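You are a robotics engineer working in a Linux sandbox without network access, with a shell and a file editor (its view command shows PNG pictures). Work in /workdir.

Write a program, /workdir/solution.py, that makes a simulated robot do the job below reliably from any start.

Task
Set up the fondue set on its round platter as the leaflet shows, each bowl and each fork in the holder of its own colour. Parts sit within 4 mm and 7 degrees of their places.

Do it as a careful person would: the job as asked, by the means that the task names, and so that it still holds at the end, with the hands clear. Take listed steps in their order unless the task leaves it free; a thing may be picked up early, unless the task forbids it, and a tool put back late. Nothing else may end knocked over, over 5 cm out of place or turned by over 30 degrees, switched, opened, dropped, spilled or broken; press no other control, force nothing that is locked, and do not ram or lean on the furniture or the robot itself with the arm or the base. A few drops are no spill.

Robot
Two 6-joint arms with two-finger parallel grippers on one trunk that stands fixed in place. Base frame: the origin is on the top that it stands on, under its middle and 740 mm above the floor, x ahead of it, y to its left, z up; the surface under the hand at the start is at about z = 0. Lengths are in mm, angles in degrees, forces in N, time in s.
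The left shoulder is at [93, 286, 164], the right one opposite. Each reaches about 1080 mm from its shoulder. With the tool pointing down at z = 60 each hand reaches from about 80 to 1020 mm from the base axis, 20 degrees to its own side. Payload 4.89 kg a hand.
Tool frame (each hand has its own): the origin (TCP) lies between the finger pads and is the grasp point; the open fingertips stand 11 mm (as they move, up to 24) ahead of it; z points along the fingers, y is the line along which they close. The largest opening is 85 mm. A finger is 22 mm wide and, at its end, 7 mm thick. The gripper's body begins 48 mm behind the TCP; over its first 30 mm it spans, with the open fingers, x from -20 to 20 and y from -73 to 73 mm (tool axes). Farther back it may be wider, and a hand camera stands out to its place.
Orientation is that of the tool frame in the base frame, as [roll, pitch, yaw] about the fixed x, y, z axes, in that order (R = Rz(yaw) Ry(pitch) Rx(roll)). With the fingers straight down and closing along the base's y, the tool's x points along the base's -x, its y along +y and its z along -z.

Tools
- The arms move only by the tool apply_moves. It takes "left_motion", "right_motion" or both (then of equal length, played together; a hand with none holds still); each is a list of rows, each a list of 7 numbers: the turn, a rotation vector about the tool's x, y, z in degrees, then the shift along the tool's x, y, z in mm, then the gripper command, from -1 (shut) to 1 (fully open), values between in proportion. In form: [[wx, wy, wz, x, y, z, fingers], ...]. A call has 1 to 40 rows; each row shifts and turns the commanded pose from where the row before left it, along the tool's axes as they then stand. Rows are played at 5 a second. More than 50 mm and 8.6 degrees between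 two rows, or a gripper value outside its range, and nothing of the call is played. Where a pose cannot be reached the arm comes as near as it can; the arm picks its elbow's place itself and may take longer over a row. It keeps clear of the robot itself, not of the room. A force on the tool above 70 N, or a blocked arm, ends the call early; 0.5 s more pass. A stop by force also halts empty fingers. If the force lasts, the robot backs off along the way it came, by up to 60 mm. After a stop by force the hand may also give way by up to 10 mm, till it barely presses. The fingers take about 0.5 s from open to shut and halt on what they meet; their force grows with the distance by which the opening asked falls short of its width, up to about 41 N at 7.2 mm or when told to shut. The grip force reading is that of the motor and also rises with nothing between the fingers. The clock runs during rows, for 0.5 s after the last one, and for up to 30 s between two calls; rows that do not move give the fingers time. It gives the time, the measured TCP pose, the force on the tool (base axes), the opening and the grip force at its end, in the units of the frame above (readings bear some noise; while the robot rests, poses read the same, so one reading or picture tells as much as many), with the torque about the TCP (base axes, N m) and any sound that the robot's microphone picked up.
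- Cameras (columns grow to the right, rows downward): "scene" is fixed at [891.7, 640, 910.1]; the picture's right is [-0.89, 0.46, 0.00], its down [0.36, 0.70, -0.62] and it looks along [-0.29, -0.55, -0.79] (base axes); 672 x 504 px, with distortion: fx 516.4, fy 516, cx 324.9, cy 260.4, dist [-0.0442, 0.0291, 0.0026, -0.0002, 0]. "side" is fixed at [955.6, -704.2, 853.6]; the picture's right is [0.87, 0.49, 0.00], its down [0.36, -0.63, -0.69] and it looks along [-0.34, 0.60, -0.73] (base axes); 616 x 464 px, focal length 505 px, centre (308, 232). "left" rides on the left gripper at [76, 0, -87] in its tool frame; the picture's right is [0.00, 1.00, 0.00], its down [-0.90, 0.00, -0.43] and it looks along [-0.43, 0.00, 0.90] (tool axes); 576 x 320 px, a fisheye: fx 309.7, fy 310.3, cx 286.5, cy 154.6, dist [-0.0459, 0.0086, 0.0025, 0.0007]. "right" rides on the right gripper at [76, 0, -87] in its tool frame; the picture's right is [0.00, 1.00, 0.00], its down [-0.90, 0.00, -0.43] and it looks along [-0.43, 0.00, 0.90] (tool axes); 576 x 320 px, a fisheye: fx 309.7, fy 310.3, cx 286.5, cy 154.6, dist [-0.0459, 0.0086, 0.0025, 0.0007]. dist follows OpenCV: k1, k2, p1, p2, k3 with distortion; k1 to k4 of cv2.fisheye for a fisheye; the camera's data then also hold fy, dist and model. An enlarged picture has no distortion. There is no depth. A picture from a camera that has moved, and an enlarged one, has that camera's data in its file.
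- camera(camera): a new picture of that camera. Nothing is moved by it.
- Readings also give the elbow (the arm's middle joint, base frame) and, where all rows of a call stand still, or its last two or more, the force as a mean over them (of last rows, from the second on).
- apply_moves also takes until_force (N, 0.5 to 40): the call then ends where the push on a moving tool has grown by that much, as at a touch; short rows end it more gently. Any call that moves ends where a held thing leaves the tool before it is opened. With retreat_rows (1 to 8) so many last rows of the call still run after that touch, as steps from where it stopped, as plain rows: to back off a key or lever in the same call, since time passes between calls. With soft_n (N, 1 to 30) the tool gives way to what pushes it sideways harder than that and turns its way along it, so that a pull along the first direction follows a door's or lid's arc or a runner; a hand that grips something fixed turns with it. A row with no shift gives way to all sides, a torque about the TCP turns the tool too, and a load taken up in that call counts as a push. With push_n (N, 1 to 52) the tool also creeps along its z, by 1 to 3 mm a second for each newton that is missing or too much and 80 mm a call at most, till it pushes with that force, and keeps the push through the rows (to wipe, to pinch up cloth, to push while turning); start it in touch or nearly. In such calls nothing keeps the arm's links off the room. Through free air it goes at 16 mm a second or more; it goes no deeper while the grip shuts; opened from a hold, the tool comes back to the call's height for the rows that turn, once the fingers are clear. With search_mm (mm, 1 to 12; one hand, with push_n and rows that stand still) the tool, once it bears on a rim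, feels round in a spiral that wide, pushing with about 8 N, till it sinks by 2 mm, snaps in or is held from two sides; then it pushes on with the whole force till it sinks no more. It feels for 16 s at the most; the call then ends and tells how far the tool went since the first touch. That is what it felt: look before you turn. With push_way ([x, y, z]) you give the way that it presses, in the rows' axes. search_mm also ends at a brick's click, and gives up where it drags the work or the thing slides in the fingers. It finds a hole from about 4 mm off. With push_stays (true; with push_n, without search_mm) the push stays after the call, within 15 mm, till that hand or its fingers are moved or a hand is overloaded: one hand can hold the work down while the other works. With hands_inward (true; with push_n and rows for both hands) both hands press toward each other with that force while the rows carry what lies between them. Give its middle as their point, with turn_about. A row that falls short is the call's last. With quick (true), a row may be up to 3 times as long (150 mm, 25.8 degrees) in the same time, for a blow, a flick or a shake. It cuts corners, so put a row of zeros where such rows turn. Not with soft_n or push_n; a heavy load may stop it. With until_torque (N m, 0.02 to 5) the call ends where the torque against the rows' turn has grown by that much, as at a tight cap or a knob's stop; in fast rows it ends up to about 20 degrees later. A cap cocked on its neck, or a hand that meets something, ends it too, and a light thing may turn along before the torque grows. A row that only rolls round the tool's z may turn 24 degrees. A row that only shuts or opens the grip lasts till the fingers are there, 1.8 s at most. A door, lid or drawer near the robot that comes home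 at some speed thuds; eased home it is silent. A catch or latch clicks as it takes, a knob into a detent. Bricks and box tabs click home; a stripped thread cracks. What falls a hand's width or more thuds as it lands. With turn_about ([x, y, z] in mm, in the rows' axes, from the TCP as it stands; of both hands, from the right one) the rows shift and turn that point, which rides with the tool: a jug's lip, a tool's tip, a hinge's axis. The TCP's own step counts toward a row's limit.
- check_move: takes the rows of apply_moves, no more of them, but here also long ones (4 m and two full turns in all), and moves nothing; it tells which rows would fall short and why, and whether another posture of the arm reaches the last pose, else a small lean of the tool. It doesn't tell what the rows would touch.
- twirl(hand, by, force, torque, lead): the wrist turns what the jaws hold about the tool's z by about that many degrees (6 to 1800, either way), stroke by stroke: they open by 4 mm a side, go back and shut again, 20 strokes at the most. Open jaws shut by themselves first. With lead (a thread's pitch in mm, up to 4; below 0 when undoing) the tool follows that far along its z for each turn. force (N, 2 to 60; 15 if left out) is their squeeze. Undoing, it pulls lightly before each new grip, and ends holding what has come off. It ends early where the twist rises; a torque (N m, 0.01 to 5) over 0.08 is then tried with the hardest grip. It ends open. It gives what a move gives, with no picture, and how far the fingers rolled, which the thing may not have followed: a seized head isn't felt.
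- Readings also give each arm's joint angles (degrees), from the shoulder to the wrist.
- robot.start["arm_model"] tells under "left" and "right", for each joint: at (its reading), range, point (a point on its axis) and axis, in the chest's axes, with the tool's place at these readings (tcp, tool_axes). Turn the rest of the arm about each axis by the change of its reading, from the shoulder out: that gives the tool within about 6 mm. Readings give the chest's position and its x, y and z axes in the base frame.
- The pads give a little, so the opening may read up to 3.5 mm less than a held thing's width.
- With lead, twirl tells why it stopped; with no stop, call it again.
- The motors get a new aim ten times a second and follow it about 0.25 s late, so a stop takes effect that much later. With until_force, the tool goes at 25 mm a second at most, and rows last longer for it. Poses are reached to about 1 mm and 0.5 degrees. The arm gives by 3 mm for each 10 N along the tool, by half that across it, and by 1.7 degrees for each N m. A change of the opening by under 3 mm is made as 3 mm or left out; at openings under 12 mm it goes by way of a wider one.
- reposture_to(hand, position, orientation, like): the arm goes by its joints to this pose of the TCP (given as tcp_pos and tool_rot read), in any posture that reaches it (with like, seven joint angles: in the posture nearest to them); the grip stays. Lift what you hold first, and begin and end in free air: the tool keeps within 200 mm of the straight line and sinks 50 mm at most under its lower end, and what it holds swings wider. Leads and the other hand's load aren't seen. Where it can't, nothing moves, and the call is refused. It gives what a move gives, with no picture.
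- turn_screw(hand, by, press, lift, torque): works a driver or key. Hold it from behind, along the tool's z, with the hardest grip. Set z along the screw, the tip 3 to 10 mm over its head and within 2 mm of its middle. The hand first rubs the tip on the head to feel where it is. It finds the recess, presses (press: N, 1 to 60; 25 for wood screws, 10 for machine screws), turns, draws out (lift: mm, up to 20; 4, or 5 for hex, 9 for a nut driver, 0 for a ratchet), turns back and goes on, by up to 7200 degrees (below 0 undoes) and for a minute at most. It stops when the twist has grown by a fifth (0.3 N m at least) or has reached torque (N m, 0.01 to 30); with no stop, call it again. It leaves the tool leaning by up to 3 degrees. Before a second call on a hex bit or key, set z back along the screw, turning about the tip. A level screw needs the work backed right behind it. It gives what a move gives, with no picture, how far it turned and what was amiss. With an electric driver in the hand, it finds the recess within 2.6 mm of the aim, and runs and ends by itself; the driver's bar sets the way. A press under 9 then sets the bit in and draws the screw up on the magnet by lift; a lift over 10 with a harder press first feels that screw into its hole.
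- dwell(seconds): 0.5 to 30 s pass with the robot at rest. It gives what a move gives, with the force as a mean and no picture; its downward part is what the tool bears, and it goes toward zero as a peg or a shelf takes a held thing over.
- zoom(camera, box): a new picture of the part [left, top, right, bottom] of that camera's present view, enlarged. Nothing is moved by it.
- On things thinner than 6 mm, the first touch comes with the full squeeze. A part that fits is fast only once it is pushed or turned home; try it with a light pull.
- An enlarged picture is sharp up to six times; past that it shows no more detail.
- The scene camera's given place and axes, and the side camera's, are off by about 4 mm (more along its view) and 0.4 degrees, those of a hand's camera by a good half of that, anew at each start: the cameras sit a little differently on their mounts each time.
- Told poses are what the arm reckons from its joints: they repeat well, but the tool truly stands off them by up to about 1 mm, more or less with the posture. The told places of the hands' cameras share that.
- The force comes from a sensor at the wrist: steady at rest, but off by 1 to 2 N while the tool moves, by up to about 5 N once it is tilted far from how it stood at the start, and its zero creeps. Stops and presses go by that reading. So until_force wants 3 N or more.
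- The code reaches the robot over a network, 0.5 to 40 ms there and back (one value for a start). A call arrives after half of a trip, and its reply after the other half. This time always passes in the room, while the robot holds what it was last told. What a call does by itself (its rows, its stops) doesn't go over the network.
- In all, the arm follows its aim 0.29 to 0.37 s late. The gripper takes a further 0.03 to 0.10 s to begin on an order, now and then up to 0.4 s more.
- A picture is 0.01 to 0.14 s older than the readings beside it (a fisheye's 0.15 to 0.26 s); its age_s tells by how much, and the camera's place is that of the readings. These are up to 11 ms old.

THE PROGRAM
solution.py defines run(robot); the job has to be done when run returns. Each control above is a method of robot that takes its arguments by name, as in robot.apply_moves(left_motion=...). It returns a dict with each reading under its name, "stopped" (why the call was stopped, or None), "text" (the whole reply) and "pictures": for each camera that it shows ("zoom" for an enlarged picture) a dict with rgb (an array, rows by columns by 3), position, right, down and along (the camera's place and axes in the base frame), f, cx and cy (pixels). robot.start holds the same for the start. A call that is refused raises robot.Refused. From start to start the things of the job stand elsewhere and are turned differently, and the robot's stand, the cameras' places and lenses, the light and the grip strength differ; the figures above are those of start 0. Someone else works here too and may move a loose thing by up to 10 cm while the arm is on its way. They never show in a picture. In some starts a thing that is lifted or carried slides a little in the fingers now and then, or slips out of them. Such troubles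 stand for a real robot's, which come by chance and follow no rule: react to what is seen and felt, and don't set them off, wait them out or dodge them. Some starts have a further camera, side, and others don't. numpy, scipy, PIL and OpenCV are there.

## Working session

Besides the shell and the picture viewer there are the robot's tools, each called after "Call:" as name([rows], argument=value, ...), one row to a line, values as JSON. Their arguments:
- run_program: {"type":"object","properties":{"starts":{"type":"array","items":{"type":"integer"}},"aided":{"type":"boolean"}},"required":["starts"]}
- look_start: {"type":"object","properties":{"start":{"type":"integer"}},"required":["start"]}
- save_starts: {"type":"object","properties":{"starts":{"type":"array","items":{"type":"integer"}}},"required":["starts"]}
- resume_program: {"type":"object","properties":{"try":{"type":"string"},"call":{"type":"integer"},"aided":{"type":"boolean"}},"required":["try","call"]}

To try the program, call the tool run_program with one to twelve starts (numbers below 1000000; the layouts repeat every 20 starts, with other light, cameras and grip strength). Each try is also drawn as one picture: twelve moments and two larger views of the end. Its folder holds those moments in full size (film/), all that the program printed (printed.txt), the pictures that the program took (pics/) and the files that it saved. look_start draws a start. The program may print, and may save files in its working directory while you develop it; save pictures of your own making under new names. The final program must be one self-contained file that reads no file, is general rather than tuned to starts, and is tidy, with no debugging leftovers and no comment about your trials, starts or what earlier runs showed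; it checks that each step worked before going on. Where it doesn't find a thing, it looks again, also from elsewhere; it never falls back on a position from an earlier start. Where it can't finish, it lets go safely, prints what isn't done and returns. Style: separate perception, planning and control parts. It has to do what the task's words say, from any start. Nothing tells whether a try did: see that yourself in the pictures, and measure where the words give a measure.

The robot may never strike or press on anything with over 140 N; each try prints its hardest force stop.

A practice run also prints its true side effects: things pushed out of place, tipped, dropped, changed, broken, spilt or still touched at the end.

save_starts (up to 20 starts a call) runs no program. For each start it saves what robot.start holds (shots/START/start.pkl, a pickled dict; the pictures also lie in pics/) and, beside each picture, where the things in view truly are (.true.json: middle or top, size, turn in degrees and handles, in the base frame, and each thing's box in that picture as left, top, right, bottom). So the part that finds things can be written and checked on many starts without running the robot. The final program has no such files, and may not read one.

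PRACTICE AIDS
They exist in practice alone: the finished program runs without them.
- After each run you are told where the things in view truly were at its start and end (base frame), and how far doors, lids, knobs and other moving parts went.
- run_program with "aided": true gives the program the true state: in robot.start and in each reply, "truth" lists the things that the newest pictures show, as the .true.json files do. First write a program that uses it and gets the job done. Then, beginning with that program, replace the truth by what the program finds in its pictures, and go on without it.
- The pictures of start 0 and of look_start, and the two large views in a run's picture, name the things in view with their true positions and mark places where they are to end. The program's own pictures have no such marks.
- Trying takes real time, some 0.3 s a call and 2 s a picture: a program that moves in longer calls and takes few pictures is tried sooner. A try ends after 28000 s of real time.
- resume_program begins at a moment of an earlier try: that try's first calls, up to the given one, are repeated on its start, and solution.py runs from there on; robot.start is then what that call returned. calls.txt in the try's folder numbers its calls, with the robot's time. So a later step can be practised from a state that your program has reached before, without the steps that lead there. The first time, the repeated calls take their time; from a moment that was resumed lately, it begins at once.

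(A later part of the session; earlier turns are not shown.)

```bash
cd /workdir && sed -n 300,556p src/3_*.py
```

```text
        edges, count = self._edges[z]
        ring, x, y = self._ring(radii, slack)
        votes = self._filter(edges[..., 0], ring * (x * x - y * y)) + self._filter(edges[..., 1], ring * 2 * x * y)
        return votes / np.maximum(self._filter(count, ring), 1.3)

    def paint(self, rings, support):
        """For each place, how well colours match these rings (colour, r, z) round it."""
        votes = 0
        for colour, r, z in rings:
            total, count = self._merge([view.paint(colour) for view in self.views], support + z)
            ring = self._ring([r], 1.2)[0]
            votes = votes + self._filter(total[..., 0], ring) / np.maximum(self._filter(count, ring), 1.3)
        return votes / len(rings)

    def bars(self, colour, length, z):
        """For each place, how well it is the middle of a narrow bar of this colour, lying at height z."""
        total, count = self._merge([view.paint(colour) for view in self.views], z)
        shares = total[..., 0] / np.maximum(count, 1.3)
        half = int((length / 2 + 16) / self.CELL)
        x, y = np.meshgrid(*[np.arange(-half, half + 1) * self.CELL] * 2)
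        votes = []
        for angle in np.radians(np.arange(0, 180, 12)):
            along, across = np.abs([x * np.cos(angle) + y * np.sin(angle), y * np.cos(angle) - x * np.sin(angle)])
            core, flanks = ((along < length / 2) & (np.abs(across - offset) < 3) for offset in (0, 14))
            votes.append(self._filter(shares, core / core.sum() - flanks / flanks.sum()))
        return np.max(votes, axis=0)

    def value(self, votes, points):
        return sample(votes, (points[..., :2] - self.low) / self.CELL)

    def peaks(self, votes, gap):
        """The places of the best votes, best first and at least gap apart."""
        votes = votes.copy()
        for _ in range(40):
            row, column = np.unravel_index(votes.argmax(), votes.shape)
            if votes[row, column] < 0.15:
                return
            yield self.low + self.CELL * np.array([column, row])
            cv2.circle(votes, (int(column), int(row)), int(gap / self.CELL), 0, -1)


def find_platter(overview):
    """The platter's pose, from its round edge and the pattern of its holders."""
    votes = overview.rims([PLATTER_RADIUS], PLATTER_TOP, 3) + overview.rims([31.3], PLATTER_TOP + 6, 2.5)
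    holders = [(overview.rims([27.3], PLATTER_TOP + 6, 2.5), RING_PLACES),
               (overview.rims([7], PLATTER_TOP + 12, 2.5), SOCKET_PLACES)]
    fits = []
    for centre in islice(overview.peaks(votes, 30), 2):
        poses = np.array([shift(*centre) @ turn(z=angle) for angle in range(360)])
        merit = sum(overview.value(rims, (poses[:, None] @ places)[..., 3]).mean(1) for rims, places in holders)
        fits.append(fit(overview.views, PLATTER, poses[merit.argmax()], (8, 8, 0, 0, 0, 4)))
    best = max(fits, key=lambda found: found.score, default=None)
    return best.pose if best and best.score > 0.18 else None


def find_parts(overview, kind, paint, allowed, supports, others=(), most=3):
    """Fits of a part that stands at one of these heights, at the places where the overview suggests it."""
    votes = np.max([overview.paint(paint, z) + (overview.rims(kind.rims, z + kind.height) * 2 if kind.rims else 0)
                    for z in supports], axis=0)
    low, high = min(supports), max(supports)
    model = CAP if kind.model is FORK else kind.model
    leans = (0,) if kind.stand else (0, 35) if kind.radius < 30 else (0, 9, 25) if others else (0, 9)
    rise, spin, pivot = (high - low) / 2 + 4, 10 if kind.period else 0, (0, 0, paint[-1][2])
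    fits = []
    for centre in islice(filter(allowed, overview.peaks(votes, 18)), most):
        pose = shift(*centre, (low + high) / 2 + 2)
        if kind.period:
            pose = best_turn(overview.views, kind.model, shift(*centre, high), kind.period)
        found = max((fit(overview.views, model, pose, (7, 7, rise, lean, lean, spin), others, pivot) for lean in leans),
                    key=lambda found: found.score - 0.03 * (tilt(found.pose) > 0.1))
        found.paint = painted(overview.views, paint, found.pose)
        fits.append(found)
    return fits


def find_near(views, kind, paint, pose, others):
    """Fits of a part at this pose and close to it."""
    spin = 5 * bool(kind.period)
    fits = [fit(views, kind.model, pose, spread, others, (0, 0, kind.depth / 2), count=9000)
            for spread in ((2, 2, 1, 8, 8, spin), (6, 6, 8, 10, 10, spin))]
    for found in fits:
        found.paint = painted(views, paint, found.pose)
    return fits


def best_slope(views, model, level, middle):
    """The pose of a lying part, a little turned and sloped from this level one, that matches the views best."""
    poses = np.array([level @ turn(x=yaw) @ turn(y=slope) @ shift(z=-middle)
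                      for yaw, slope in product((-3, 0, 3), range(-18, 19, 6))])
    seen = outlines(views, model, poses[len(poses) // 2], ())
    scores = sum((outline.match(poses, 2.5) for outline in seen), np.zeros(len(poses))) / (len(seen) + 1)
    return Fit(poses[scores.argmax()], scores.max())


def weaker_end(views, model, pose, middle, others):
    """The score of the end of a part that matches less; a mere edge of a mat can pass for only one of them."""
    ends = [[0.0], [0.0]]
    for outline, upper in product(outlines(views, model, pose, others), (False, True)):
        end, kept = copy(outline), (outline.points[:, 2] > middle) == upper
        end.points, end.normals = outline.points[kept], outline.normals[kept]
        ends[upper] += list(end.match(pose[None], 0.4, 1000)) * kept.sum() if kept.any() else []
    return min(map(np.mean, ends))


def find_fallen(overview, kind, colour, allowed, others, supports, most=4):
    """Fits of a part that lies on its side or upside down, level or propped on something."""
    views, (low, high) = overview.views, kind.bar or (0, kind.height)
    middle, heights = (low + high) / 2, np.add(supports, kind.radius)
    if kind.bar:
        rings = [(colour, 2, z) for z in np.linspace(low, high, 6)[1:-1]]
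        layers = [overview.bars(colour, high - low, z) for z in heights]
    else:
        rings = [(colour, share * kind.radius, middle) for share in (0.55, 0.75)]
        layers = [overview.paint(rings, z - middle) + 4 * overview.rims([kind.radius - 3, middle], z, 3)
                  for z in heights]
    fits = []
    for centre in islice(filter(allowed, overview.peaks(np.max(layers, axis=0), 25)), most):
        if kind.bar:
            z = heights[np.argmax([overview.value(layer, centre[None]) for layer in layers])]
            ways = product([z], range(0, 360, 9), (90, 55) if z > 40 else (90,))
        else:
            ways = product(heights, range(0, 360, 20), (90,))
        guesses = [best_slope(views, kind.model, shift(*centre, z) @ turn(z=angle) @ turn(y=slant), middle)
                   for z, angle, slant in ways]
        poses = [guess.pose for guess in sorted(guesses, key=lambda guess: -guess.score)[:3]]
        poses += [] if kind.bar else [kind.reversed(shift(*centre, np.mean(supports)))]
        for pose in poses:
            spread = (12, 6, 10, 5, 8, 0) if kind.bar else (9, 9, 12, 10, 10, 0)
            found = fit(views, kind.model, pose, spread, others, (0, 0, middle), pose)
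            if not kind.bar and tilt(found.pose) < 130:
                found.score = min(found.score, 1.5 * weaker_end(views, kind.model, found.pose, middle, others))
            fits.append(replace(found, paint=painted(views, rings, found.pose)))
    return fits


def find_flats(overview):
    """Level places well inside the table's edges: those where the bare grey mat shows all round."""
    places = np.array(list(product(range(440, 661, 20), range(-400, 401, 20))))
    shares = overview.value(overview.paint([("grey", r, 0) for r in (12, 24, 36)], MAT_TOP), places)
    return [shift(*place, MAT_TOP) for place in places[shares > 0.9]]


def either_way(views, kind, paint, found, others):
    """The better of a fit and the one with its ends exchanged; a top that faces the camera has to show its colour."""
    def weight(each):
        facing = [view for view in views if carry(inv(each.pose), view.eye)[2] > kind.height + 20]
        share = painted(facing, paint, each.pose) if facing else 0.4
        return each.evidence + 100 * min(share - 0.4, 0.3 * bool(kind.flank)) + 8 * (each is found)

    pose = kind.reversed(found.pose)
    other = fit(views, kind.model, pose, (5, 5, 9, 10, 10, 0), others, (0, 0, kind.height / 2), pose, 9000)
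    trace("  either way", pt(found.pose), found.score, weight(found), pt(other.pose), other.score, weight(other))
    return max(found, other, key=weight)


def close_fit(views, kind, paint, pose, others, upset):
    """A loose part's pose from close views; one that stands level is set square on its support."""
    pivot, spin = (0, 0, kind.paint[-1][2]), 8 * bool(kind.period)
    lean = 9 if kind.stand else 20 if kind.radius < 30 else 6
    found = fit(views, kind.shown(pose), pose, (8, 8, 8, lean, lean, spin), others, pivot, pose, 9000)
    if upset and kind.waists and not kind.stand:
        found = either_way(views, kind, paint, found, others)
    if tilt(found.pose) > 3 or kind.model is FORK:
        return found
    x, y, z = carry(found.pose, pivot) - pivot
    support = min((0, MAT_TOP + bool(kind.stand), PLATTER_TOP), key=lambda height: abs(height - z))
    z, rise = (support, 0) if abs(support - z) < 2.5 else (z, 2)
    level = shift(x, y, z) @ turn(z=heading(found.pose))
    return fit(views, kind.shown(pose), level, (2, 2, rise, 0, 0, spin / 4), others, pivot, count=500)


def swung_fork(view, held):
    """A held fork's pose in the tool frame, swung between the pads to where its neck shows."""
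    swings = np.outer(np.arange(-12, 12, 0.1), [0, 0, 0, *view.tool[:3, 1]])
    poses = nudged(view.tool @ held, swings, carry(view.tool, (0, 0, 10)))
    for neck in outlines([view], NECK, view.tool @ held, ()):
        scores = neck.match(poses, 0.4)
        trace("  held fork", (inv(view.tool) @ poses[scores.argmax()] - held)[:3, 3], scores.max())
        if scores.max() > 0.25:
            return inv(view.tool) @ poses[scores.argmax()]
    return held


def held_pose(views, kind, held):
    """A held part's pose in the tool frame: about as it was, or else slid and turned between the pads."""
    tool, pivot = views[0].tool, carry(inv(held), (0, 0, 12))
    spreads = (((1.5, 3, 1.5, 2, 1, 1.5), (6, 3, 14, 4, 12, 3)) if kind.wall else
               ((1.5, 3, 1.5, 0.5, 3 if kind.stand else 1, 0), (6, 3, 14, 1, 12, 0)))
    still, slid = (fit(views, kind.model, tool @ held, spread, (), pivot, tool) for spread in spreads)
    trace("  held", *[x for f in (still, slid) for x in (carry(inv(tool) @ f.pose, pivot) - (0, 0, 12), rotation_vector(inv(tool) @ f.pose @ inv(held)), f.score)])
    return inv(tool) @ (slid if slid.score > still.score + 0.04 else still).pose


def seated_fit(view, kind, paint, seat, others):
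    """The fit of a part that the view shows in its seat; None if it is not there or sits askew."""
    spin = 5 * bool(kind.period)
    if kind.lean:
        seated = fit([view], kind.model, seat, (3.5, 3.5, 1, 9, 9, 0), others, (0, 0, kind.depth / 2), count=9000)
        askew = tilt(seated.pose) > kind.slant
    else:
        seated, free = (fit([view], kind.model, seat, spread, others, (0, 0, paint[-1][2]))
                        for spread in ((3.5, 3.5, 1, 0, 0, spin), (7, 7, 9, 12, 12, spin)))
        trace("  free", pt(inv(seat) @ free.pose), free.score)
        askew = free.score > seated.score + 0.12
    share = painted([view], paint, seated.pose)
    trace("  verify", pt(inv(seat) @ seated.pose), seated.score, share)
    return seated if seated.score > 0.22 and share > 0.4 and not askew else None


def best_turn(views, model, pose, period):
    """The turn about its own axis at which a part's handles or eyes match best."""
    return max((pose @ turn(z=angle) for angle in np.arange(0, period, 4)),
               key=lambda turned: rate(views, model, turned, blur=2.0).score)


def find_leaflet(views, platter):
    """The leaflet's pose on its stand, looked for between the platter and the robot."""
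    guesses = [shift(platter[0, 3] - back, platter[1, 3] + aside)
               for back, aside in product((100, 220), (-300, -150, 0, 150, 300))]
    best = max((fit(views, LEAFLET, guess, (70, 90, 0, 0, 0, 25)) for guess in guesses),
               key=lambda found: found.score * len(found.scores) ** 0.5)
    return best if best.score > 0.2 else None


def holder_colours(views, platter, places, r, z):
    """The colour of the holder at each of these places, each colour being used once."""
    shares = [[painted(views, [(colour, r, z)], platter @ at) for colour in COLOURS] for at in places]
    return [COLOURS[index] for index in linear_sum_assignment(shares, maximize=True)[1]]


def hand_eye(views, platter):
    """Corrects a hand camera's mount so that its views agree on one platter pose."""
    marks = np.array([carry(at, (0, 0, solid.height)) for solid, at in PLATTER[1:]])
    pivot, sightings = platter[:3, 3], []
    for view in views:
        found = fit([view], PLATTER, platter, (10, 10, 7, 1.5, 1.5, 2.5), pivot=(0, 0, 40), count=12000)
        shown = view.shows(carry(found.pose, marks))
        if found.score > 0.25 and shown.sum() >= 5:
            sightings.append((view, marks[shown], view.project(carry(found.pose, marks[shown]))))
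    if len(sightings) < len(views) - 1:
        return None
    told = views[0].mount

    def unpack(x):
        return (told @ nudged(np.eye(4), x[:6], np.zeros(3))[0],
                nudged(platter, [x[6], x[7], 0, 0, 0, x[8]], pivot)[0])

    def errors(x):
        mount, pose = unpack(x)
        misses = [0.1 * x[:6] / [3, 3, 3, 0.5, 0.5, 0.5]]
        for view, points, pixels in sightings:
            view.mount = mount
            misses.append((view.project(carry(pose, points)) - pixels).ravel() / view.scale(pivot))
        return np.concatenate(misses)

    solution = least_squares(errors, np.zeros(9), loss="soft_l1", f_scale=0.3)
    return unpack(solution.x) if np.percentile(np.abs(solution.fun), 90) < 0.8 else None
```

```bash
cd /workdir && cat src/4_*.py src/5_*.py
```

```text
# =============================================================================
# Planning: room for the arm, grips and ways
# =============================================================================

APPROACH, RELEASE = 16.0, 8.0   # how much wider than a part the fingers open to take it and to let it go
HOVER = 18.0                    # how high over its holder a part is looked at
CRUISE = 80.0                   # the height of loose things, which may have been moved into the way
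TOUCHING = 1000.0               # the cost of a pose in which the hand would touch something


def camera_at(x, y, z, yaw=0.0, pitch=CAMERA_PITCH):
    """The tool pose that puts the hand's camera at this place; by default it looks straight down."""
    return shift(x, y, z) @ turn(z=yaw) @ DOWN @ turn(y=pitch) @ frame(-CAMERA_PLACE)


def surroundings(kind, pose, margin):
    """Points that enclose a part, to aim a picture at."""
    reach = kind.radius * (1.25 if kind.period else 1) + margin
    return carry(pose, np.vstack([revolve(reach, z, reach / 2) for z in (0, kind.height)]))


def box_points(low, high, spacing):
    return np.stack(np.meshgrid(*(segment(a, b, spacing) for a, b in zip(low, high))), -1).reshape(-1, 3)


@lru_cache(maxsize=None)
def hand_points(opening):
    """Points on the front faces and the long edges of the hand."""
    points = []
    for low, high in hand_boxes(min(opening, WIDEST)):
        grid = box_points(low, high, 4 if high[2] > -45 else 8)
        points.append(grid[(grid[:, 2] == high[2]) | ((grid == low) | (grid == high))[:, :2].all(1)])
    return np.concatenate(points)


def hand_bulk(tool, opening):
    """Points that fill the hand and the wrist behind it, for the other hand to keep off."""
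    boxes = [*hand_boxes(opening), ((-48, -48, -290), (48, 48, -150))]
    return carry(tool, np.concatenate([box_points(low, high, 4) for low, high in boxes]))


class Limb:
    """The links of one arm: where they stand for a pose of the tool, and what it can reach."""
    UPPER, FORE, SHOULDER_HEIGHT, THICKNESS = 425.0, 392.0, 164.0, 38.0
    BALL = np.concatenate([revolve(48 * np.sin(a), -48 * np.cos(a), 18) for a in np.linspace(0, 1.6, 5)])

    def __init__(self, base):
        self.base = np.array(base, float)
        self.side = np.sign(self.base[1])
        self.obstacle = np.zeros((0, 3))    # points that the upper arm has to keep off

    def bearing(self, pose):
        """The direction in which the arm reaches out to this pose."""
        x, y = pose[:2, 3] - self.base
        return np.degrees(np.arctan2(y, x))

    def wrist_turn(self, pose):
        """The tool's heading against the arm's; the wrist cannot pass through a half turn."""
        return wrap(heading(pose) - self.bearing(pose))

    def way(self, start, goal, stride, swing):
        """Poses along the straight line to the goal, turning the way that the wrist allows."""
        first, last = (self.bearing(pose) + self.wrist_turn(pose) for pose in (start, goal))
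        lean = turn(z=-first) @ frame(axes=start[:3, :3])
        change = rotation_vector(inv(lean) @ turn(z=-last) @ goal)
        offset = goal[:3, 3] - start[:3, 3]
        count = max(1, int(np.ceil(max(norm(offset) / stride, (abs(last - first) + norm(change)) / swing))))
        return [frame(start[:3, 3] + t * offset) @ turn(z=first + t * (last - first)) @ lean @ turn(*t * change)
                for t in np.arange(1, count + 1) / count]

    def _wrist(self, tool):
        """The wrist's two joints behind the tool, and the axes of the plane in which the arm bends."""
        centre = carry(tool, (0, 0, -242))
        x, y = centre[:2] - self.base
        angle = np.arctan2(y, x) + self.side * np.arcsin(133 / max(np.hypot(x, y), 134))
        ahead, across = np.array([np.cos(angle), np.sin(angle), 0]), np.array([-np.sin(angle), np.cos(angle), 0])
        outward = np.cross(tool[:3, 2], across)
        return centre, centre - 100 * outward / max(norm(outward), 1e-6), ahead, self.side * across

    def spare(self, tool):
        """The room left before the arm is stretched out or its upper part meets the obstacle."""
        _, joint, ahead, outside = self._wrist(tool)
        shoulder = np.append(self.base, self.SHOULDER_HEIGHT) - 138 * outside
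        out, up = (joint - shoulder) @ ahead, joint[2] - shoulder[2]
        span = np.hypot(out, up)
        bend = (self.UPPER ** 2 + span ** 2 - self.FORE ** 2) / (2 * self.UPPER * span)
        rise = np.arctan2(up, out) + np.arccos(np.clip(bend, -1, 1))
        gaps = norm(np.cross(self.obstacle - shoulder, np.cos(rise) * ahead + [0, 0, np.sin(rise)]), axis=1)
        return min(self.UPPER + self.FORE - 9 - span, gaps.min(initial=np.inf) - self.THICKNESS)

    def strain(self, tool):
        """A cost for coming near the arm's limits; infinite beyond them."""
        spare, twist = self.spare(tool), self.wrist_turn(tool)
        if spare < 0 or abs(twist) > 148:
            return np.inf
        return (max(0.0, 20 - spare) / 2.5) ** 2 + (twist / 120) ** 2

    def points(self, tool, opening):
        """Points on the underside of the hand and the wrist."""
        centre, joint, _, outside = self._wrist(tool)
        spine = np.vstack([segment(centre, joint, 30), segment(joint - 20 * outside, joint + 150 * outside, 30)])
        return np.vstack([carry(tool, hand_points(round(opening))), (spine[:, None] + self.BALL).reshape(-1, 3)])


class Terrain:
    """The height of everything on the table, grown by several margins."""
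    CELL, LOW, SIZE = 2.0, np.array([0.0, -900.0]), np.array([550, 900])
    PENALTIES = {1: TOUCHING, 4: 30.0, 8: 8.0, 14: 2.0}
    TRAVEL = 22

    def __init__(self, points):
        heights = np.full(self.SIZE, -100, np.float32)
        np.maximum.at(heights, self._cells(points), points[:, 2])
        self.levels = {}
        for margin in (*self.PENALTIES, self.TRAVEL):
            size = 2 * int(margin / self.CELL) + 1
            disc = cv2.getStructuringElement(cv2.MORPH_ELLIPSE, (size, size))
            self.levels[margin] = cv2.dilate(heights, disc) + margin

    def _cells(self, points):
        return tuple(np.clip((points[:, :2] - self.LOW) / self.CELL, 0, self.SIZE - 1).astype(int).T)

    def crowding(self, points):
        """A cost for coming near things or the table."""
        cells = self._cells(points)
        counts = [(self.levels[margin][cells] > points[:, 2]).sum() for margin in self.PENALTIES]
        return (sum(penalty * (1 + count / 100) for penalty, count in zip(self.PENALTIES.values(), counts) if count)
                + TOUCHING * (points[:, 2].min() < 0.5))

    def lift(self, points, margin=TRAVEL, lowest=MAT_TOP):
        """How much higher the points have to be to pass over everything."""
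        floor = np.maximum(self.levels[margin][self._cells(points)], lowest + margin)
        return max(0.0, float((floor - points[:, 2]).max()))


def route(terrain, limb, start, goal, opening, load):
    """Poses that lead up from the start, over or round what is in the way, and down to the goal."""
    def profile(corners):
        poses = [start] + [pose for a, b in zip(corners, corners[1:]) for pose in limb.way(a, b, 20, 7)]
        lifts = [terrain.lift(np.vstack([limb.points(pose, opening), carry(pose, load)]), lowest=CRUISE)
                 for pose in poses]
        need = np.pad([pose[2, 3] for pose in poses] + np.array(lifts), 1, "edge")
        need = np.max([need[:-2], need[1:-1], need[2:]], axis=0)
        need = np.minimum(np.maximum.accumulate(need), np.maximum.accumulate(need[::-1])[::-1])
        poses = [shift(z=z - pose[2, 3]) @ pose for z, pose in zip(need, poses)]
        short = max(0.0, min(limb.spare(start), limb.spare(goal), 16) - 1 - min(map(limb.spare, poses)))
        return 20 * len(poses) + 3 * need.max() + 200 * short, short, poses

    ways = [profile([start, goal])]
    if ways[0][1] or max(pose[2, 3] for pose in ways[0][2]) > max(start[2, 3], goal[2, 3]) + 110:
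        line = limb.way(start, goal, 20, 7)
        along = np.arctan2(*(goal - start)[1::-1, 3])
        for share, aside in product((0.3, 0.55, 0.8), (-200, -130, -70, 70, 130, 200)):
            via = shift(-aside * np.sin(along), aside * np.cos(along)) @ line[int(share * len(line))]
            ways.append(profile([start, via, goal]))
    poses = min(ways, key=lambda way: way[0])[2]
    return [poses[0], *poses, poses[-1], goal]


def viewpoints(terrain, limb, pose, kind, hover, opening):
    """Two tool poses from which to look at a part: one off to the side, then the one over its grip."""
    def clear(tool):
        return shift(z=terrain.lift(limb.points(tool, opening), 14)) @ tool

    hover, top = clear(hover), carry(pose, (0, 0, kind.height))
    drop = carry(hover, CAMERA_PLACE)[2] - top[2] + 40
    middle = carry(inv(hover), top)[1]
    sides = [clear(shift(-back, 0, 40) @ hover @ shift(-15, middle + side * 0.45 * drop))
             for back, side in product((0, 30, 60), (-1, 1))]
    return min(sides, key=lambda tool: tool[2, 3] + 0.3 * apart(tool, hover)
               + 0.1 * norm(tool[:2, 3] - limb.base) + 3 * limb.strain(tool)), hover


def grips(kind):
    """The tool poses, in the part's frame, by which it can be held, with a cost for each."""
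    reach = finger_reach(kind.width)
    if kind.wall:
        return [(polar(kind.wall, spot, kind.tips + reach) @ turn(z=side) @ DOWN, 0.0)
                for spot, side in product(kind.spots, (90, 270))]
    bite = min(8.0, (kind.height - kind.tips) / 2)
    return [(turn(z=spot) @ shift(z=kind.tips + bite + abs(lean) / 20) @ DOWN @ turn(y=lean) @ shift(z=bite - reach),
             (lean / 7) ** 2) for spot, lean in product(kind.spots, range(-40, 41, 10))]


def cross_grips(kind):
    """Grips from above on a lying rod, with its foot on the camera's side; a skewed one swings it round."""
    return [(shift(kind.radius - 2.2 - finger_reach(kind.width), 0, kind.waists[0]) @ turn(y=90) @ turn(z=skew),
             abs(skew) / 2) for skew in (0, -16, 16, -32, 32) if kind.stand]


def is_workable(tool):
    """Whether the hand can lean so close to the table; it can do so less to the side of its camera."""
    return tool[2, 2] < 0 and -0.72 < tool[2, 0] < 0.85 and abs(tool[2, 1]) < 0.27


def restings(kind, held):
    """How the hand can lay a fallen part down, most upright first: its slant and pose, and the tool's pose.

    A round part that is let go at the second of these slants settles upright by itself.
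    """
    ways = []
    for slant, side in product((90,) if kind.stand else (0, 30, 80, 98, 140, 180), (0, 180)):
        lying = turn(y=slant) @ shift(z=-kind.waists[0])
        lying = shift(z=-carry(lying, kind.hull)[:, 2].min()) @ lying
        ways.append((slant, lying, lying @ turn(z=side - heading(inv(held))) @ inv(held)))
    return [way for way in ways if is_workable(way[2])]


def loose_grips(kind, pose):
    """Grips at any lean across a fallen part, the fingertips above what it lies on; dearer if they right it less."""
    reach, floor = finger_reach(kind.width), carry(pose, kind.hull)[:, 2].min()
    corners = [(x, y * (kind.width / 2 + 7.5), reach) for x, y in product((-11, 11), (-1, 1))]
    options = []
    for spot, lean, waist in product(kind.spots, range(-180, 180, 10), kind.waists):
        aim = turn(z=spot) @ shift(z=waist) @ DOWN @ turn(y=lean)
        if is_workable(pose @ aim) and (ways := restings(kind, inv(aim))):
            lean_of = tilt(pose @ aim @ DOWN)
            bites = [(aim @ shift(aside, 0, bite - reach), ways[0][0] + (lean_of / 12) ** 2 + 2 * abs(aside) - bite)
                     for aside, bite in ((0, 8), (0, 4), (-6, 4), (6, 4), (-9, 3), (9, 3))]
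            options += [bite for bite in bites if carry(pose @ bite[0], corners)[:, 2].min() > floor + 1][:1]
    return options


def squeezed(held, grip):
    """Where a part comes to lie in the tool frame when the pads close on it and square it up."""
    roll = np.degrees(np.arcsin(held[1, 2]))
    axis = np.cross(held[:3, 2], (0, 1, 0))
    squared = nudged(held, [0, 0, 0, *(-roll * axis / norm(axis))], np.zeros(3))[0]
    return shift(y=-(squared @ grip)[1, 3]) @ squared


def posture_cost(terrain, limb, tool, opening, rise):
    strain = max(limb.strain(tool), limb.strain(shift(z=rise) @ tool))
    if np.isinf(strain):
        return strain
    points = limb.points(tool, opening)
    body = points[carry(inv(tool), points)[:, 2] < -45]
    return strain + terrain.crowding(points) + TOUCHING * (body[:, 2].min() < MAT_TOP + 3)


def choose_spin(terrain, limb, kind, seat, held):
    """The turn about its axis in which a held part is best set down, and its cost."""
    spins = np.arange(0, 360, kind.period or 15)
    costs = [posture_cost(terrain, limb, seat @ turn(z=spin) @ inv(held), kind.width + RELEASE, kind.depth + HOVER)
             for spin in spins]
    return spins[np.argmin(costs)], min(costs)


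def open_places(terrain, limb, flats):
    """Of these level places, the few within easy reach that have most room round them."""
    funnel = np.vstack([revolve(r, 0.6 * r, 12) for r in range(20, 200, 20)])
    near = [flat for flat in flats if 300 < norm(flat[:2, 3] - limb.base) < 560]
    near.sort(key=lambda flat: terrain.lift(carry(flat, funnel), 8, 0))
    return near[:18:3]


def choose_rest(terrain, limb, kind, places, held):
    """Where and how a fallen part is best laid down at one of these places: its pose, the tool's, and the cost."""
    best, ways = (None, None, np.inf), restings(kind, held)
    for (slant, lying, tool), place, yaw in product(ways, places, range(0, 360, 20)):
        at, cost = place @ turn(z=yaw), slant - ways[0][0]
        if cost < best[2]:
            cost += posture_cost(terrain, limb, at @ tool, kind.width + RELEASE, 80)
        if cost < best[2]:
            hull = carry(shift(z=2) @ at @ lying, kind.hull)
            cost += terrain.crowding(hull) + max(0.0, hull[:, 0].max() - 690)
            best = min(best, (at @ lying, at @ tool, cost), key=lambda option: option[2])
    return best


def choose_grip(terrain, limb, kind, pose, options, planned, onward=lambda held: 0.0):
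    """Of these grips, the one that leaves the hand most room, with the cost of what follows it."""
    picks = [(cost + 600 * (pose @ grip)[2, 1] ** 2 - 5 * np.array_equal(grip, planned)
              + posture_cost(terrain, limb, pose @ grip, kind.width + APPROACH, 80), index, grip)
             for index, (grip, cost) in enumerate(options)]
    best_cost, best = np.inf, None
    for cost, _, grip in sorted(picks)[:60]:
        if cost < min(best_cost, TOUCHING):
            cost += onward(inv(grip))
        if cost < best_cost:
            best_cost, best = cost, grip
    return best, best_cost


def meeting_pose(terrain, giver, taker, held, load):
    """The pose in which one hand, pointing level, holds a rod upright for the other to take from above."""
    options = []
    for x, y in product((520, 570, 620), (60, 130, 200, 270)):
        place = shift(x, y * giver.side, 230)
        tool = place @ turn(z=giver.bearing(place)) @ DOWN @ turn(y=-90)
        tool = shift(z=terrain.lift(np.vstack([giver.points(tool, WIDEST), carry(tool @ held, load)]))) @ tool
        above = shift(*tool[:2, 3], tool[2, 3] + 200) @ DOWN
        options.append((giver.strain(tool) - min(taker.spare(above), 60) - 0.1 * x, len(options), tool))
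    return min(options)[2]


def way_out(terrain, pose, hull):
    """The level shift along a lying rod that brings its foot out from under what is over it."""
    along = pose[:2, 2] / norm(pose[:2, 2])
    length = min(range(0, 130, 10), key=lambda d: terrain.lift(carry(shift(*d * along) @ pose, hull), 8) + 0.3 * d)
    return shift(*length * along)


def way_up(limb, tool, height):
    """The pose over this one at travelling height, drawn toward the shoulder as far as the arm needs."""
    inward = (limb.base - tool[:2, 3]) / norm(limb.base - tool[:2, 3])
    poses = [shift(*back * inward, max(0, height - tool[2, 3])) @ tool for back in range(0, 200, 10)]
    return max(poses, key=lambda pose: min(limb.spare(pose), 15))


def offsets(kind):
    """Sideways offsets at which to try a hole: first none, then on a widening spiral."""
    return [polar(kind.play * np.sqrt(k), 137.5 * k)[:2, 3] for k in range(5 if kind.firm else 18)]



# =============================================================================
# The scene: what is known of the parts and where they belong
# =============================================================================

@dataclass(eq=False)
class Part:
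    """A part of the set. Its seat is given in the platter's frame, and so is its pose once it is fitted."""
    sort: str
    seat: np.ndarray
    colour: str = ""
    holder: "Part" = None       # the part that it is centred on
    cover: "Part" = None        # the part that hides it or rests on it
    pose: np.ndarray = None
    fitted: bool = False
    upset: bool = False         # whether something went wrong with it, so that it may lie anywhere and anyhow
    left_at: np.ndarray = None  # where it was last let go
    stood_at: np.ndarray = None  # where a rod last stood in its stand
    missed_at: list = field(default_factory=list)

    @property
    def name(self):
        return f"{self.colour} {self.sort}".strip()

    @property
    def kind(self):
        return KINDS[self.sort]

    @property
    def paint(self):
        return [(colour or self.colour, r, z) for colour, r, z in self.kind.paint]

    @property
    def is_standing_rod(self):
        return self.kind.stand is not None and tilt(self.pose) < 20

    @property
    def has_fallen(self):
        return bool(self.kind.waists) and tilt(self.pose) > 50

    def raised(self, height):
        """Its pose when lifted: along its own axis out of a stand, else straight up."""
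        return self.pose @ shift(z=height) if self.is_standing_rod else shift(z=height) @ self.pose

    def home(self):
        """The pose in which it is set down again where it was taken from."""
        if not self.is_standing_rod:
            return self.pose
        return upright(self.pose @ shift(z=0.45 * self.kind.stand.height), self.pose[2, 3])


def parts_list(ring_colours, tube_colours):
    """The parts in the leaflet's order."""
    guard = Part("guard", shift(z=173))
    pan = Part("pan", shift(z=108), cover=guard)
    trivet = Part("trivet", shift(z=104), cover=pan)
    crown = Part("crown", shift(z=50), cover=trivet)
    cup = Part("cup", shift(z=PLATTER_TOP), cover=crown)
    tin = Part("tin", shift(z=26), holder=cup, cover=crown)
    crown.holder, pan.holder, guard.holder = cup, trivet, pan
    return ([cup, tin, crown] + [Part("leg", at @ shift(z=1), cover=trivet) for at in SOCKET_PLACES] + [trivet]
            + [Part("bowl", at, colour) for at, colour in zip(RING_PLACES, ring_colours)] + [pan, guard]
            + [Part("fork", at, colour) for at, colour in zip(TUBE_PLACES, tube_colours)])


class Scene:
    """The platter, the parts, and the other things that the hands have to keep off."""

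    def __init__(self):
        self.platter, self.parts, self.stands = None, [], []
        self.flats = []     # level places on the table, where a part can be laid down
        self.leaflet = self.other_hand = np.zeros((0, 3))

    def pose_of(self, part):
        return self.platter @ part.pose if part.fitted else part.pose

    def seat_of(self, part):
        """The part's seat: on the part that carries it, as near the platter's middle as its play allows."""
        offset = part.holder.pose[:2, 3] if part.holder and part.holder.fitted else np.zeros(2)
        share = max(0.0, 1 - (part.kind.play - 0.5) / (norm(offset) + 1e-6))
        return self.platter @ shift(*share * offset) @ part.seat

    def is_seated(self, part, pose):
        """Whether the part, in this pose, sits in its place."""
        kind, error = part.kind, inv(self.seat_of(part)) @ pose
        askew = abs(wrap(heading(error), kind.period)) if kind.period else 0.0
        return norm(error[:2, 3]) < 3.5 and abs(error[2, 3]) < 2.5 and tilt(error) < kind.slant and askew < 5

    def note_fitted(self, part, pose):
        part.pose, part.fitted = inv(self.platter) @ pose, True

    def note_loose(self, part, pose):
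        """Notes where a loose part is, and the stand under it if it is a rod standing on a mat."""
        part.pose, part.fitted = pose, False
        if pose is not None and part.is_standing_rod and pose[2, 3] < MAT_TOP + 7:
            part.stood_at, at = pose, upright(part.home(), MAT_TOP)
            self.stands = [each for each in self.stands if apart(each[1], at) > 19] + [(part.kind.stand, at)]

    def assembly(self, *without):
        """The platter with the parts that sit firmly on it, as one model."""
        return PLATTER + [each for part in self.parts if part.fitted and part.sort != "fork" and part not in without
                          for each in placed(part.kind.model, part.pose)]

    def solids(self, *without):
        known = [(PLATTER, self.platter)] + [(part.kind.model, self.pose_of(part)) for part in self.parts
                                             if part.pose is not None and part not in without]
        return [each for model, pose in known for each in placed(model, pose)]

    def terrain(self, *without, other_hand=True):
        points = [carry(at, solid.skin) for solid, at in self.solids(*without) + self.stands] + [self.leaflet]
        return Terrain(np.vstack(points + [self.other_hand] * other_hand))

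    @contextmanager
    def keeping_off(self, other_hand):
        self.other_hand = other_hand
        try:
            yield
        finally:
            self.other_hand = np.zeros((0, 3))

    def is_on_platter(self, place):
        return norm(place - self.platter[:2, 3]) < PLATTER_RADIUS

    def is_vacant(self, place, part, gap=np.inf):
        """Whether the part may be at this place: clear of the others, or at least this far from their middles."""
        for other in self.parts:
            if other is not part and other.pose is not None and not (other.fitted and other.pose[2, 3] > 100):
                axis = carry(self.pose_of(other), segment((0, 0, other.paint[0][2]), (0, 0, other.paint[-1][2]), 5))
                if norm(axis[:, :2] - place, axis=1).min() < min(gap, other.kind.radius + part.kind.radius / 2):
                    return False
        return True
```

```bash
cd /workdir && cat src/6_*.py; sed -n 1,230p src/7_*.py
```

```text
# =============================================================================
# Control: moving a hand, feeling with it, taking pictures
# =============================================================================

class Mishap(Exception):
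    """A step did not go as planned."""


class OutOfReach(Mishap):
    """A move was not begun because the arm has no room for it."""


class Arm:
    """One arm with its gripper and camera. All moves start from the measured pose."""

    def __init__(self, robot, side):
        self.robot, self.side = robot, side
        self.reading = robot.start
        self.sign = 1 if side == "left" else -1
        self.limb = Limb(robot.start["arm_model"][side]["point"][0][:2])
        self.asked, self.parked, self.white = WIDEST, False, (200, 200, 200)
        self.held = self.origin = None      # the held part's pose in the tool frame, and where it was taken from
        self.lens = robot.start["pictures"][side]
        self.mount = inv(self.pose) @ camera_pose(self.lens)

    def _read(self, name):
        return np.array(self.reading[f"{self.side}_{name}"], float)

    @property
    def pose(self):
        axes = Rotation.from_euler("xyz", self._read("tool_rot"), degrees=True).as_matrix()
        return frame(self._read("tcp_pos"), axes)

    @property
    def opening(self):
        return float(self._read("grip_width"))

    def holds(self, width):
        """Whether the fingers are shut on something of this width."""
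        return abs(self.opening - width + 1) < 3.5 and self.opening > self.asked + 0.8

    def _play(self, steps, **options):
        """Plays steps (turn and shift); returns why they were stopped, if they were."""
        command = float(np.clip(2 * self.asked / WIDEST - 1, -1, 1))
        rows = [[float(value) for value in step] + [command] for step in steps]
        for first in range(0, len(rows), 40):
            motion = {f"{self.side}_motion": rows[first:first + 40]}
            try:
                self.reading = self.robot.apply_moves(**motion, **options)
            except self.robot.Refused as refusal:
                raise Mishap(f"a move was refused: {refusal}") from refusal
            if self.reading["stopped"]:
                return self.reading["stopped"]
        return None

    def _steps(self, goals, stride, swing):
        steps, now = [], self.pose
        least = min(0.0, self.limb.spare(now)) - 5
        for goal in goals:
            for pose in self.limb.way(now, goal, stride, swing):
                if self.limb.spare(pose) < least:
                    raise OutOfReach(f"the {self.side} arm has no room to get there")
                step = inv(now) @ pose
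                steps.append([*rotation_vector(step), *step[:3, 3]])
                now = pose
        return steps

    def move(self, *goals, stride=30.0, swing=8.0, rest=2):
        """Goes through free air by way of these poses."""
        stop = self._play(self._steps(goals, stride, swing) + [np.zeros(6)] * rest)
        miss = norm(self.pose[:3, 3] - goals[-1][:3, 3])
        if stop or miss > 15:
            raise Mishap(f"the {self.side} hand fell short by {miss:.0f} mm ({stop})")

    def feel(self, goal, force, stride):
        """Goes toward the goal until something pushes back; tells whether it did."""
        return bool(self._play(self._steps([goal], stride, 2.0), until_force=force))

    def push(self, goal):
        """Goes a short way to the goal, giving way to what is there, and returns the force on the tool."""
        self.move(goal, stride=3, rest=4)
        return self._read("mean force")

    def probe(self, force, radius):
        """Presses down and feels round in a spiral for a hole."""
        self._play([np.zeros(6)] * 10, push_n=force, search_mm=radius, push_way=(-self.pose[2, :3]).tolist())

    def rest(self, rows=3):
        self._play([np.zeros(6)] * rows)

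    def set_fingers(self, opening, rows=3):
        self.asked = float(np.clip(opening, 0, WIDEST))
        self.rest(rows)

    def look(self, points=None):
        """An enlarged picture that takes in these points, or the middle of the view."""
        height, width = self.lens["rgb"].shape[:2]
        low, high = np.array([(width - height) / 2, 0]), np.array([(width + height) / 2, height])
        if points is not None:
            local = carry(inv(self.pose @ self.mount), points)
            aside = norm(local[:, :2], axis=1, keepdims=True) + 1e-6
            angle = np.arctan2(aside, local[:, 2:])
            pixels = local[:, :2] / aside * self.lens["f"] * angle * (1 + self.lens["dist"][0] * angle ** 2)
            pixels = np.clip(pixels + [self.lens["cx"], self.lens["cy"]], [60, 0], [width - 60, height])
            size = np.clip(np.ptp(pixels, axis=0).max(), 96, [width - 120, height])
            low = np.clip((pixels.min(0) + pixels.max(0) - size) / 2, 0, [width, height] - size)
            high = low + size
        picture = self.robot.zoom(camera=self.side, box=[int(v) for v in (*low, *high)])["pictures"]["zoom"]
        return View(picture, self.pose, self.mount, self.opening, self.white)



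# =============================================================================
# The job
# =============================================================================

class Job:
    """Finds the parts, fits them one by one in the leaflet's order, and checks each step."""
    SWEEP = ((520, 410, 20), (400, 410, 25), (400, 150, 25), (520, 150, 20), (630, 150, 12), (630, 410, 12))
    SWEEP_SHIFTS = ((0, 0), (-30, 50), (-15, -45))
    TRIES = 8

    def __init__(self, robot):
        self.arms = [Arm(robot, side) for side in ("left", "right")]
        self.scene = Scene()
        self.sweep_shifts = cycle(self.SWEEP_SHIFTS)

    # ---- getting about

    def other(self, arm):
        return self.arms[arm is self.arms[0]]

    def rise(self, arm):
        arm.move(way_up(arm.limb, arm.pose, 330), rest=0)

    def park(self, arm):
        if not arm.parked:
            self.rise(arm)
            arm.move(camera_at(450, 480 * arm.sign, 470), rest=0)
            arm.parked = True

    def take_turn(self, arm):
        self.park(self.other(arm))
        arm.parked = False

    def travel(self, arm, goal, terrain, part=None):
        load = carry(arm.held, part.kind.hull) if part else np.zeros((0, 3))
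        arm.move(*route(terrain, arm.limb, arm.pose, goal, max(arm.opening, arm.asked), load))

    # ---- looking round

    def sweep(self):
        """Views from above of the whole table, as a list for each arm; each sweep looks from other places."""
        views, (ahead, aside) = {}, next(self.sweep_shifts)
        for arm in self.arms:
            self.take_turn(arm)
            self.rise(arm)
            arm.asked, views[arm] = WIDEST, []
            for x, y, pitch in self.SWEEP:
                with suppress(OutOfReach):
                    arm.move(camera_at(x + ahead, (y + aside) * arm.sign, 470, pitch=pitch))
                    views[arm].append(arm.look())
        return views

    def calibrate(self, arm, sweep):
        """Finds where the hand's camera really sits, from views of the platter with the hand turned."""
        self.take_turn(arm)
        arm.white = white_of(sweep)
        x, y = self.scene.platter[:2, 3]
        for height in (260, 280):
            views = []
            for tool in [camera_at(x - 40, y, height + 160, pitch=18)] + [
                    shift(x, y, height) @ turn(z=yaw) @ DOWN @ shift(50, aside)
                    for yaw, aside in ((-90, 0), (0, -90), (0, 90), (90, 0))]:
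                arm.move(tool)
                views.append(arm.look())
            solved = hand_eye(views, self.scene.platter)
            if solved:
                arm.mount, self.scene.platter = solved
                for view in sweep + views:
                    view.mount, view.white = arm.mount, arm.white
                trace("calibrated", arm.side, pt(arm.mount), pt(solved[1]))
                return views
        raise Mishap(f"the {arm.side} camera could not be calibrated")

    def survey(self):
        """The first look round: finds the platter, calibrates the cameras on it, and finds all else."""
        scene, sweeps = self.scene, self.sweep()
        views = sum(sweeps.values(), [])
        scene.platter = find_platter(Overview(views))
        if scene.platter is None:
            raise Mishap("the platter was not found")
        for arm in self.arms:
            close = self.calibrate(arm, sweeps[arm])
        scene.parts = parts_list(holder_colours(close, scene.platter, RING_PLACES, 27.2, 6),
                                 holder_colours(close, scene.platter, TUBE_PLACES, 8.7, 60))
        scene.parts[-5:] = sorted(scene.parts[-5:], key=lambda part: scene.seat_of(part)[1, 3])
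        del close
        self.locate(views)

    def take_stock(self):
        """Looks round again and brings the whole scene up to date."""
        scene, views = self.scene, sum(self.sweep().values(), [])
        found = fit(views, scene.assembly(), scene.platter, (10, 10, 0, 0, 0, 4))
        trace("stock", pt(found.pose), found.score)
        platter = found.pose if found.score > 0.2 else find_platter(Overview(views))
        if platter is None:
            raise Mishap("the platter was not found")
        scene.platter = platter
        self.locate(views)

    def look_round(self):
        """Looks over the table, again and from other places as long as something is not found."""
        for _ in self.SWEEP_SHIFTS:
            try:
                self.take_stock() if self.scene.parts else self.survey()
            except Mishap as mishap:
                print(f"Looking round: {mishap}")
                continue
            if all(part.pose is not None for part in self.scene.parts):
                return

    def locate(self, views):
        """Notes where the leaflet and the loose parts are, and which fitted parts have left their places."""
        scene, overview = self.scene, Overview(views)
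        leaflet = find_leaflet(views, scene.platter)
        if leaflet:
            scene.leaflet = leaflet_points(leaflet.pose, 1.5)
            for arm in self.arms:
                arm.limb.obstacle = leaflet_points(leaflet.pose, 15)
        scene.flats, loose = find_flats(overview), [part for part in scene.parts if not part.fitted]
        for part in loose:
            part.pose = None
        for part in sorted(loose, key=lambda part: (part.sort == "cup", -part.kind.radius)):
            found = self.spot(overview, part)
            scene.note_loose(part, found and found.pose)
        for part in reversed(scene.parts):
            if part.fitted and not (part.cover and part.cover.fitted):
                self.recheck(overview, part)

    def recheck(self, overview, part):
        """Takes a fitted part as loose again if it does not show in its place but clearly somewhere else."""
        kind, scene, lean = part.kind, self.scene, 8 * bool(part.kind.lean)
        there = fit(overview.views, kind.model, scene.pose_of(part), (2, 2, 1, lean, lean, 0), scene.solids(part),
                    count=1000)
        trace("  there?", part.name, there.score, len(there.scores))
        if there.score < 0.23:
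            found = self.spot(overview, part)
            if found and found.merit > 0.7 and apart(found.pose, scene.pose_of(part)) > 8:
                scene.note_loose(part, found.pose)
            elif there.scores and there.score < 0.1 and not found:
                scene.note_loose(part, None)

    def spot(self, overview, part):
        """The fit of a loose part, if the overview shows it; unlikely places, and those tried in vain, count less."""
        best, most = None, 0.0
        for rank, fits in enumerate(self.searches(overview, part)):
            for found in fits:
                misses = sum(apart(found.pose, pose) < 30 for pose in part.missed_at)
                merit = found.merit - 0.1 * misses - 0.015 * rank
                if merit > most and found.score > 0.2 and found.paint > 0.45 and found.pose[2, 3] > -10:
                    best, most = found, merit
                    trace("  spot", part.name, rank, pt(found.pose), found.score, found.paint)
            if most > (0.92 if part.upset else 0.75):
                break
        return best

    def searches(self, overview, part):
        """Fits of a loose part, from one search after the other: first where it is most likely."""
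        scene, kind, others = self.scene, part.kind, self.scene.solids(part)
        low, raised = (0.0, MAT_TOP, PLATTER_TOP + 3), np.arange(40.0, 141, 20)

        def vacant(on_platter=None):
            return lambda place: scene.is_vacant(place, part) and on_platter in (None, scene.is_on_platter(place))

        def anywhere(place):
            return scene.is_vacant(place, part, 12)

        yield find_parts(overview, kind, part.paint, vacant(False), low[:2])
        for pose in [scene.seat_of(part)] + [part.left_at] * (part.left_at is not None):
            yield find_near(overview.views, kind, part.paint, pose, others)
        if not kind.bar:
            yield find_parts(overview, kind, part.paint, vacant(True), low[2:], others)
        if kind.waists:
            yield find_fallen(overview, kind, kind.flank or part.paint[0][0], vacant(), others, low)
        if kind.bar:
            yield find_fallen(overview, kind, part.paint[0][0], anywhere, others, raised)
        else:
            for supports in raised.reshape(-1, 2):
                yield find_parts(overview, kind, part.paint, anywhere, supports, others)

    # ---- taking a part up

    def plan_grip(self, arm, part, planned=None):
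        """The best grip on a loose part, and whether it is the planned one and leaves the hand room."""
        scene, kind, seen, limb = self.scene, part.kind, part.pose, arm.limb
        source, target = scene.terrain(part), scene.terrain(part, part.holder, other_hand=False)
        if part.has_fallen:
            plans = [(pose, cross_grips(kind), lambda held: 0.0) for pose in kind.poses_alike(seen)]
            places = open_places(source, limb, scene.flats)
            plans.append((seen, loose_grips(kind, seen), lambda held: choose_rest(source, limb, kind, places, held)[2]))
        else:
            plans = [(seen, grips(kind), lambda held: choose_spin(target, limb, kind, scene.seat_of(part), held)[1])]
        choices = [(*choose_grip(source, limb, kind, pose, options, planned if pose is seen else None, onward), pose)
                   for pose, options, onward in plans]
        grip, cost, part.pose = min(choices, key=lambda choice: choice[1])
        if grip is None:
            raise Mishap(f"the {arm.side} arm cannot reach it")
        trace("grip", part.name, pt(part.pose @ grip @ DOWN), cost)
        return grip, part.pose is seen and np.array_equal(grip, planned) and cost < TOUCHING

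    def inspect(self, arm, part, grip):
        """Looks at a loose part from the side and from over its grip, and ends hovering there."""
        kind, terrain, others = part.kind, self.scene.terrain(), self.scene.solids(part)
        views, hover = [], part.raised(kind.clearance) @ grip
        if part.has_fallen:
            hover = upright(hover, hover[2, 3] + kind.radius) @ DOWN
        for tool in viewpoints(terrain, arm.limb, part.pose, kind, hover, arm.asked):
            self.travel(arm, tool, terrain)
            views.append(arm.look(surroundings(kind, part.pose, 12)))
        found = close_fit(views, kind, part.paint, part.pose, others, part.upset)
        trace("inspect", part.name, pt(found.pose), np.array(found.scores) * 100, painted(views, part.paint, found.pose))
        if len(found.scores) < 2 or min(found.scores) < 0.2:
            part.missed_at.append(part.pose)
            raise Mishap("it is not where it was seen")
        self.scene.note_loose(part, found.pose)

    def approach(self, arm, part):
        """Comes to hover over a loose part, looks at it closely, and returns the grip for it."""
        arm.asked = min(WIDEST, part.kind.width + APPROACH)
        grip, _ = self.plan_grip(arm, part)
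        for _ in range(4):
            self.inspect(arm, part, grip)
            grip, settled = self.plan_grip(arm, part, grip)
            if settled:
                return grip
        raise Mishap("there is no room to take hold of it")

    def grasp(self, arm, part, grip):
        """Goes down round the part, shuts the fingers, and notes its pose in them."""
        kind, tool = part.kind, part.pose @ grip
```

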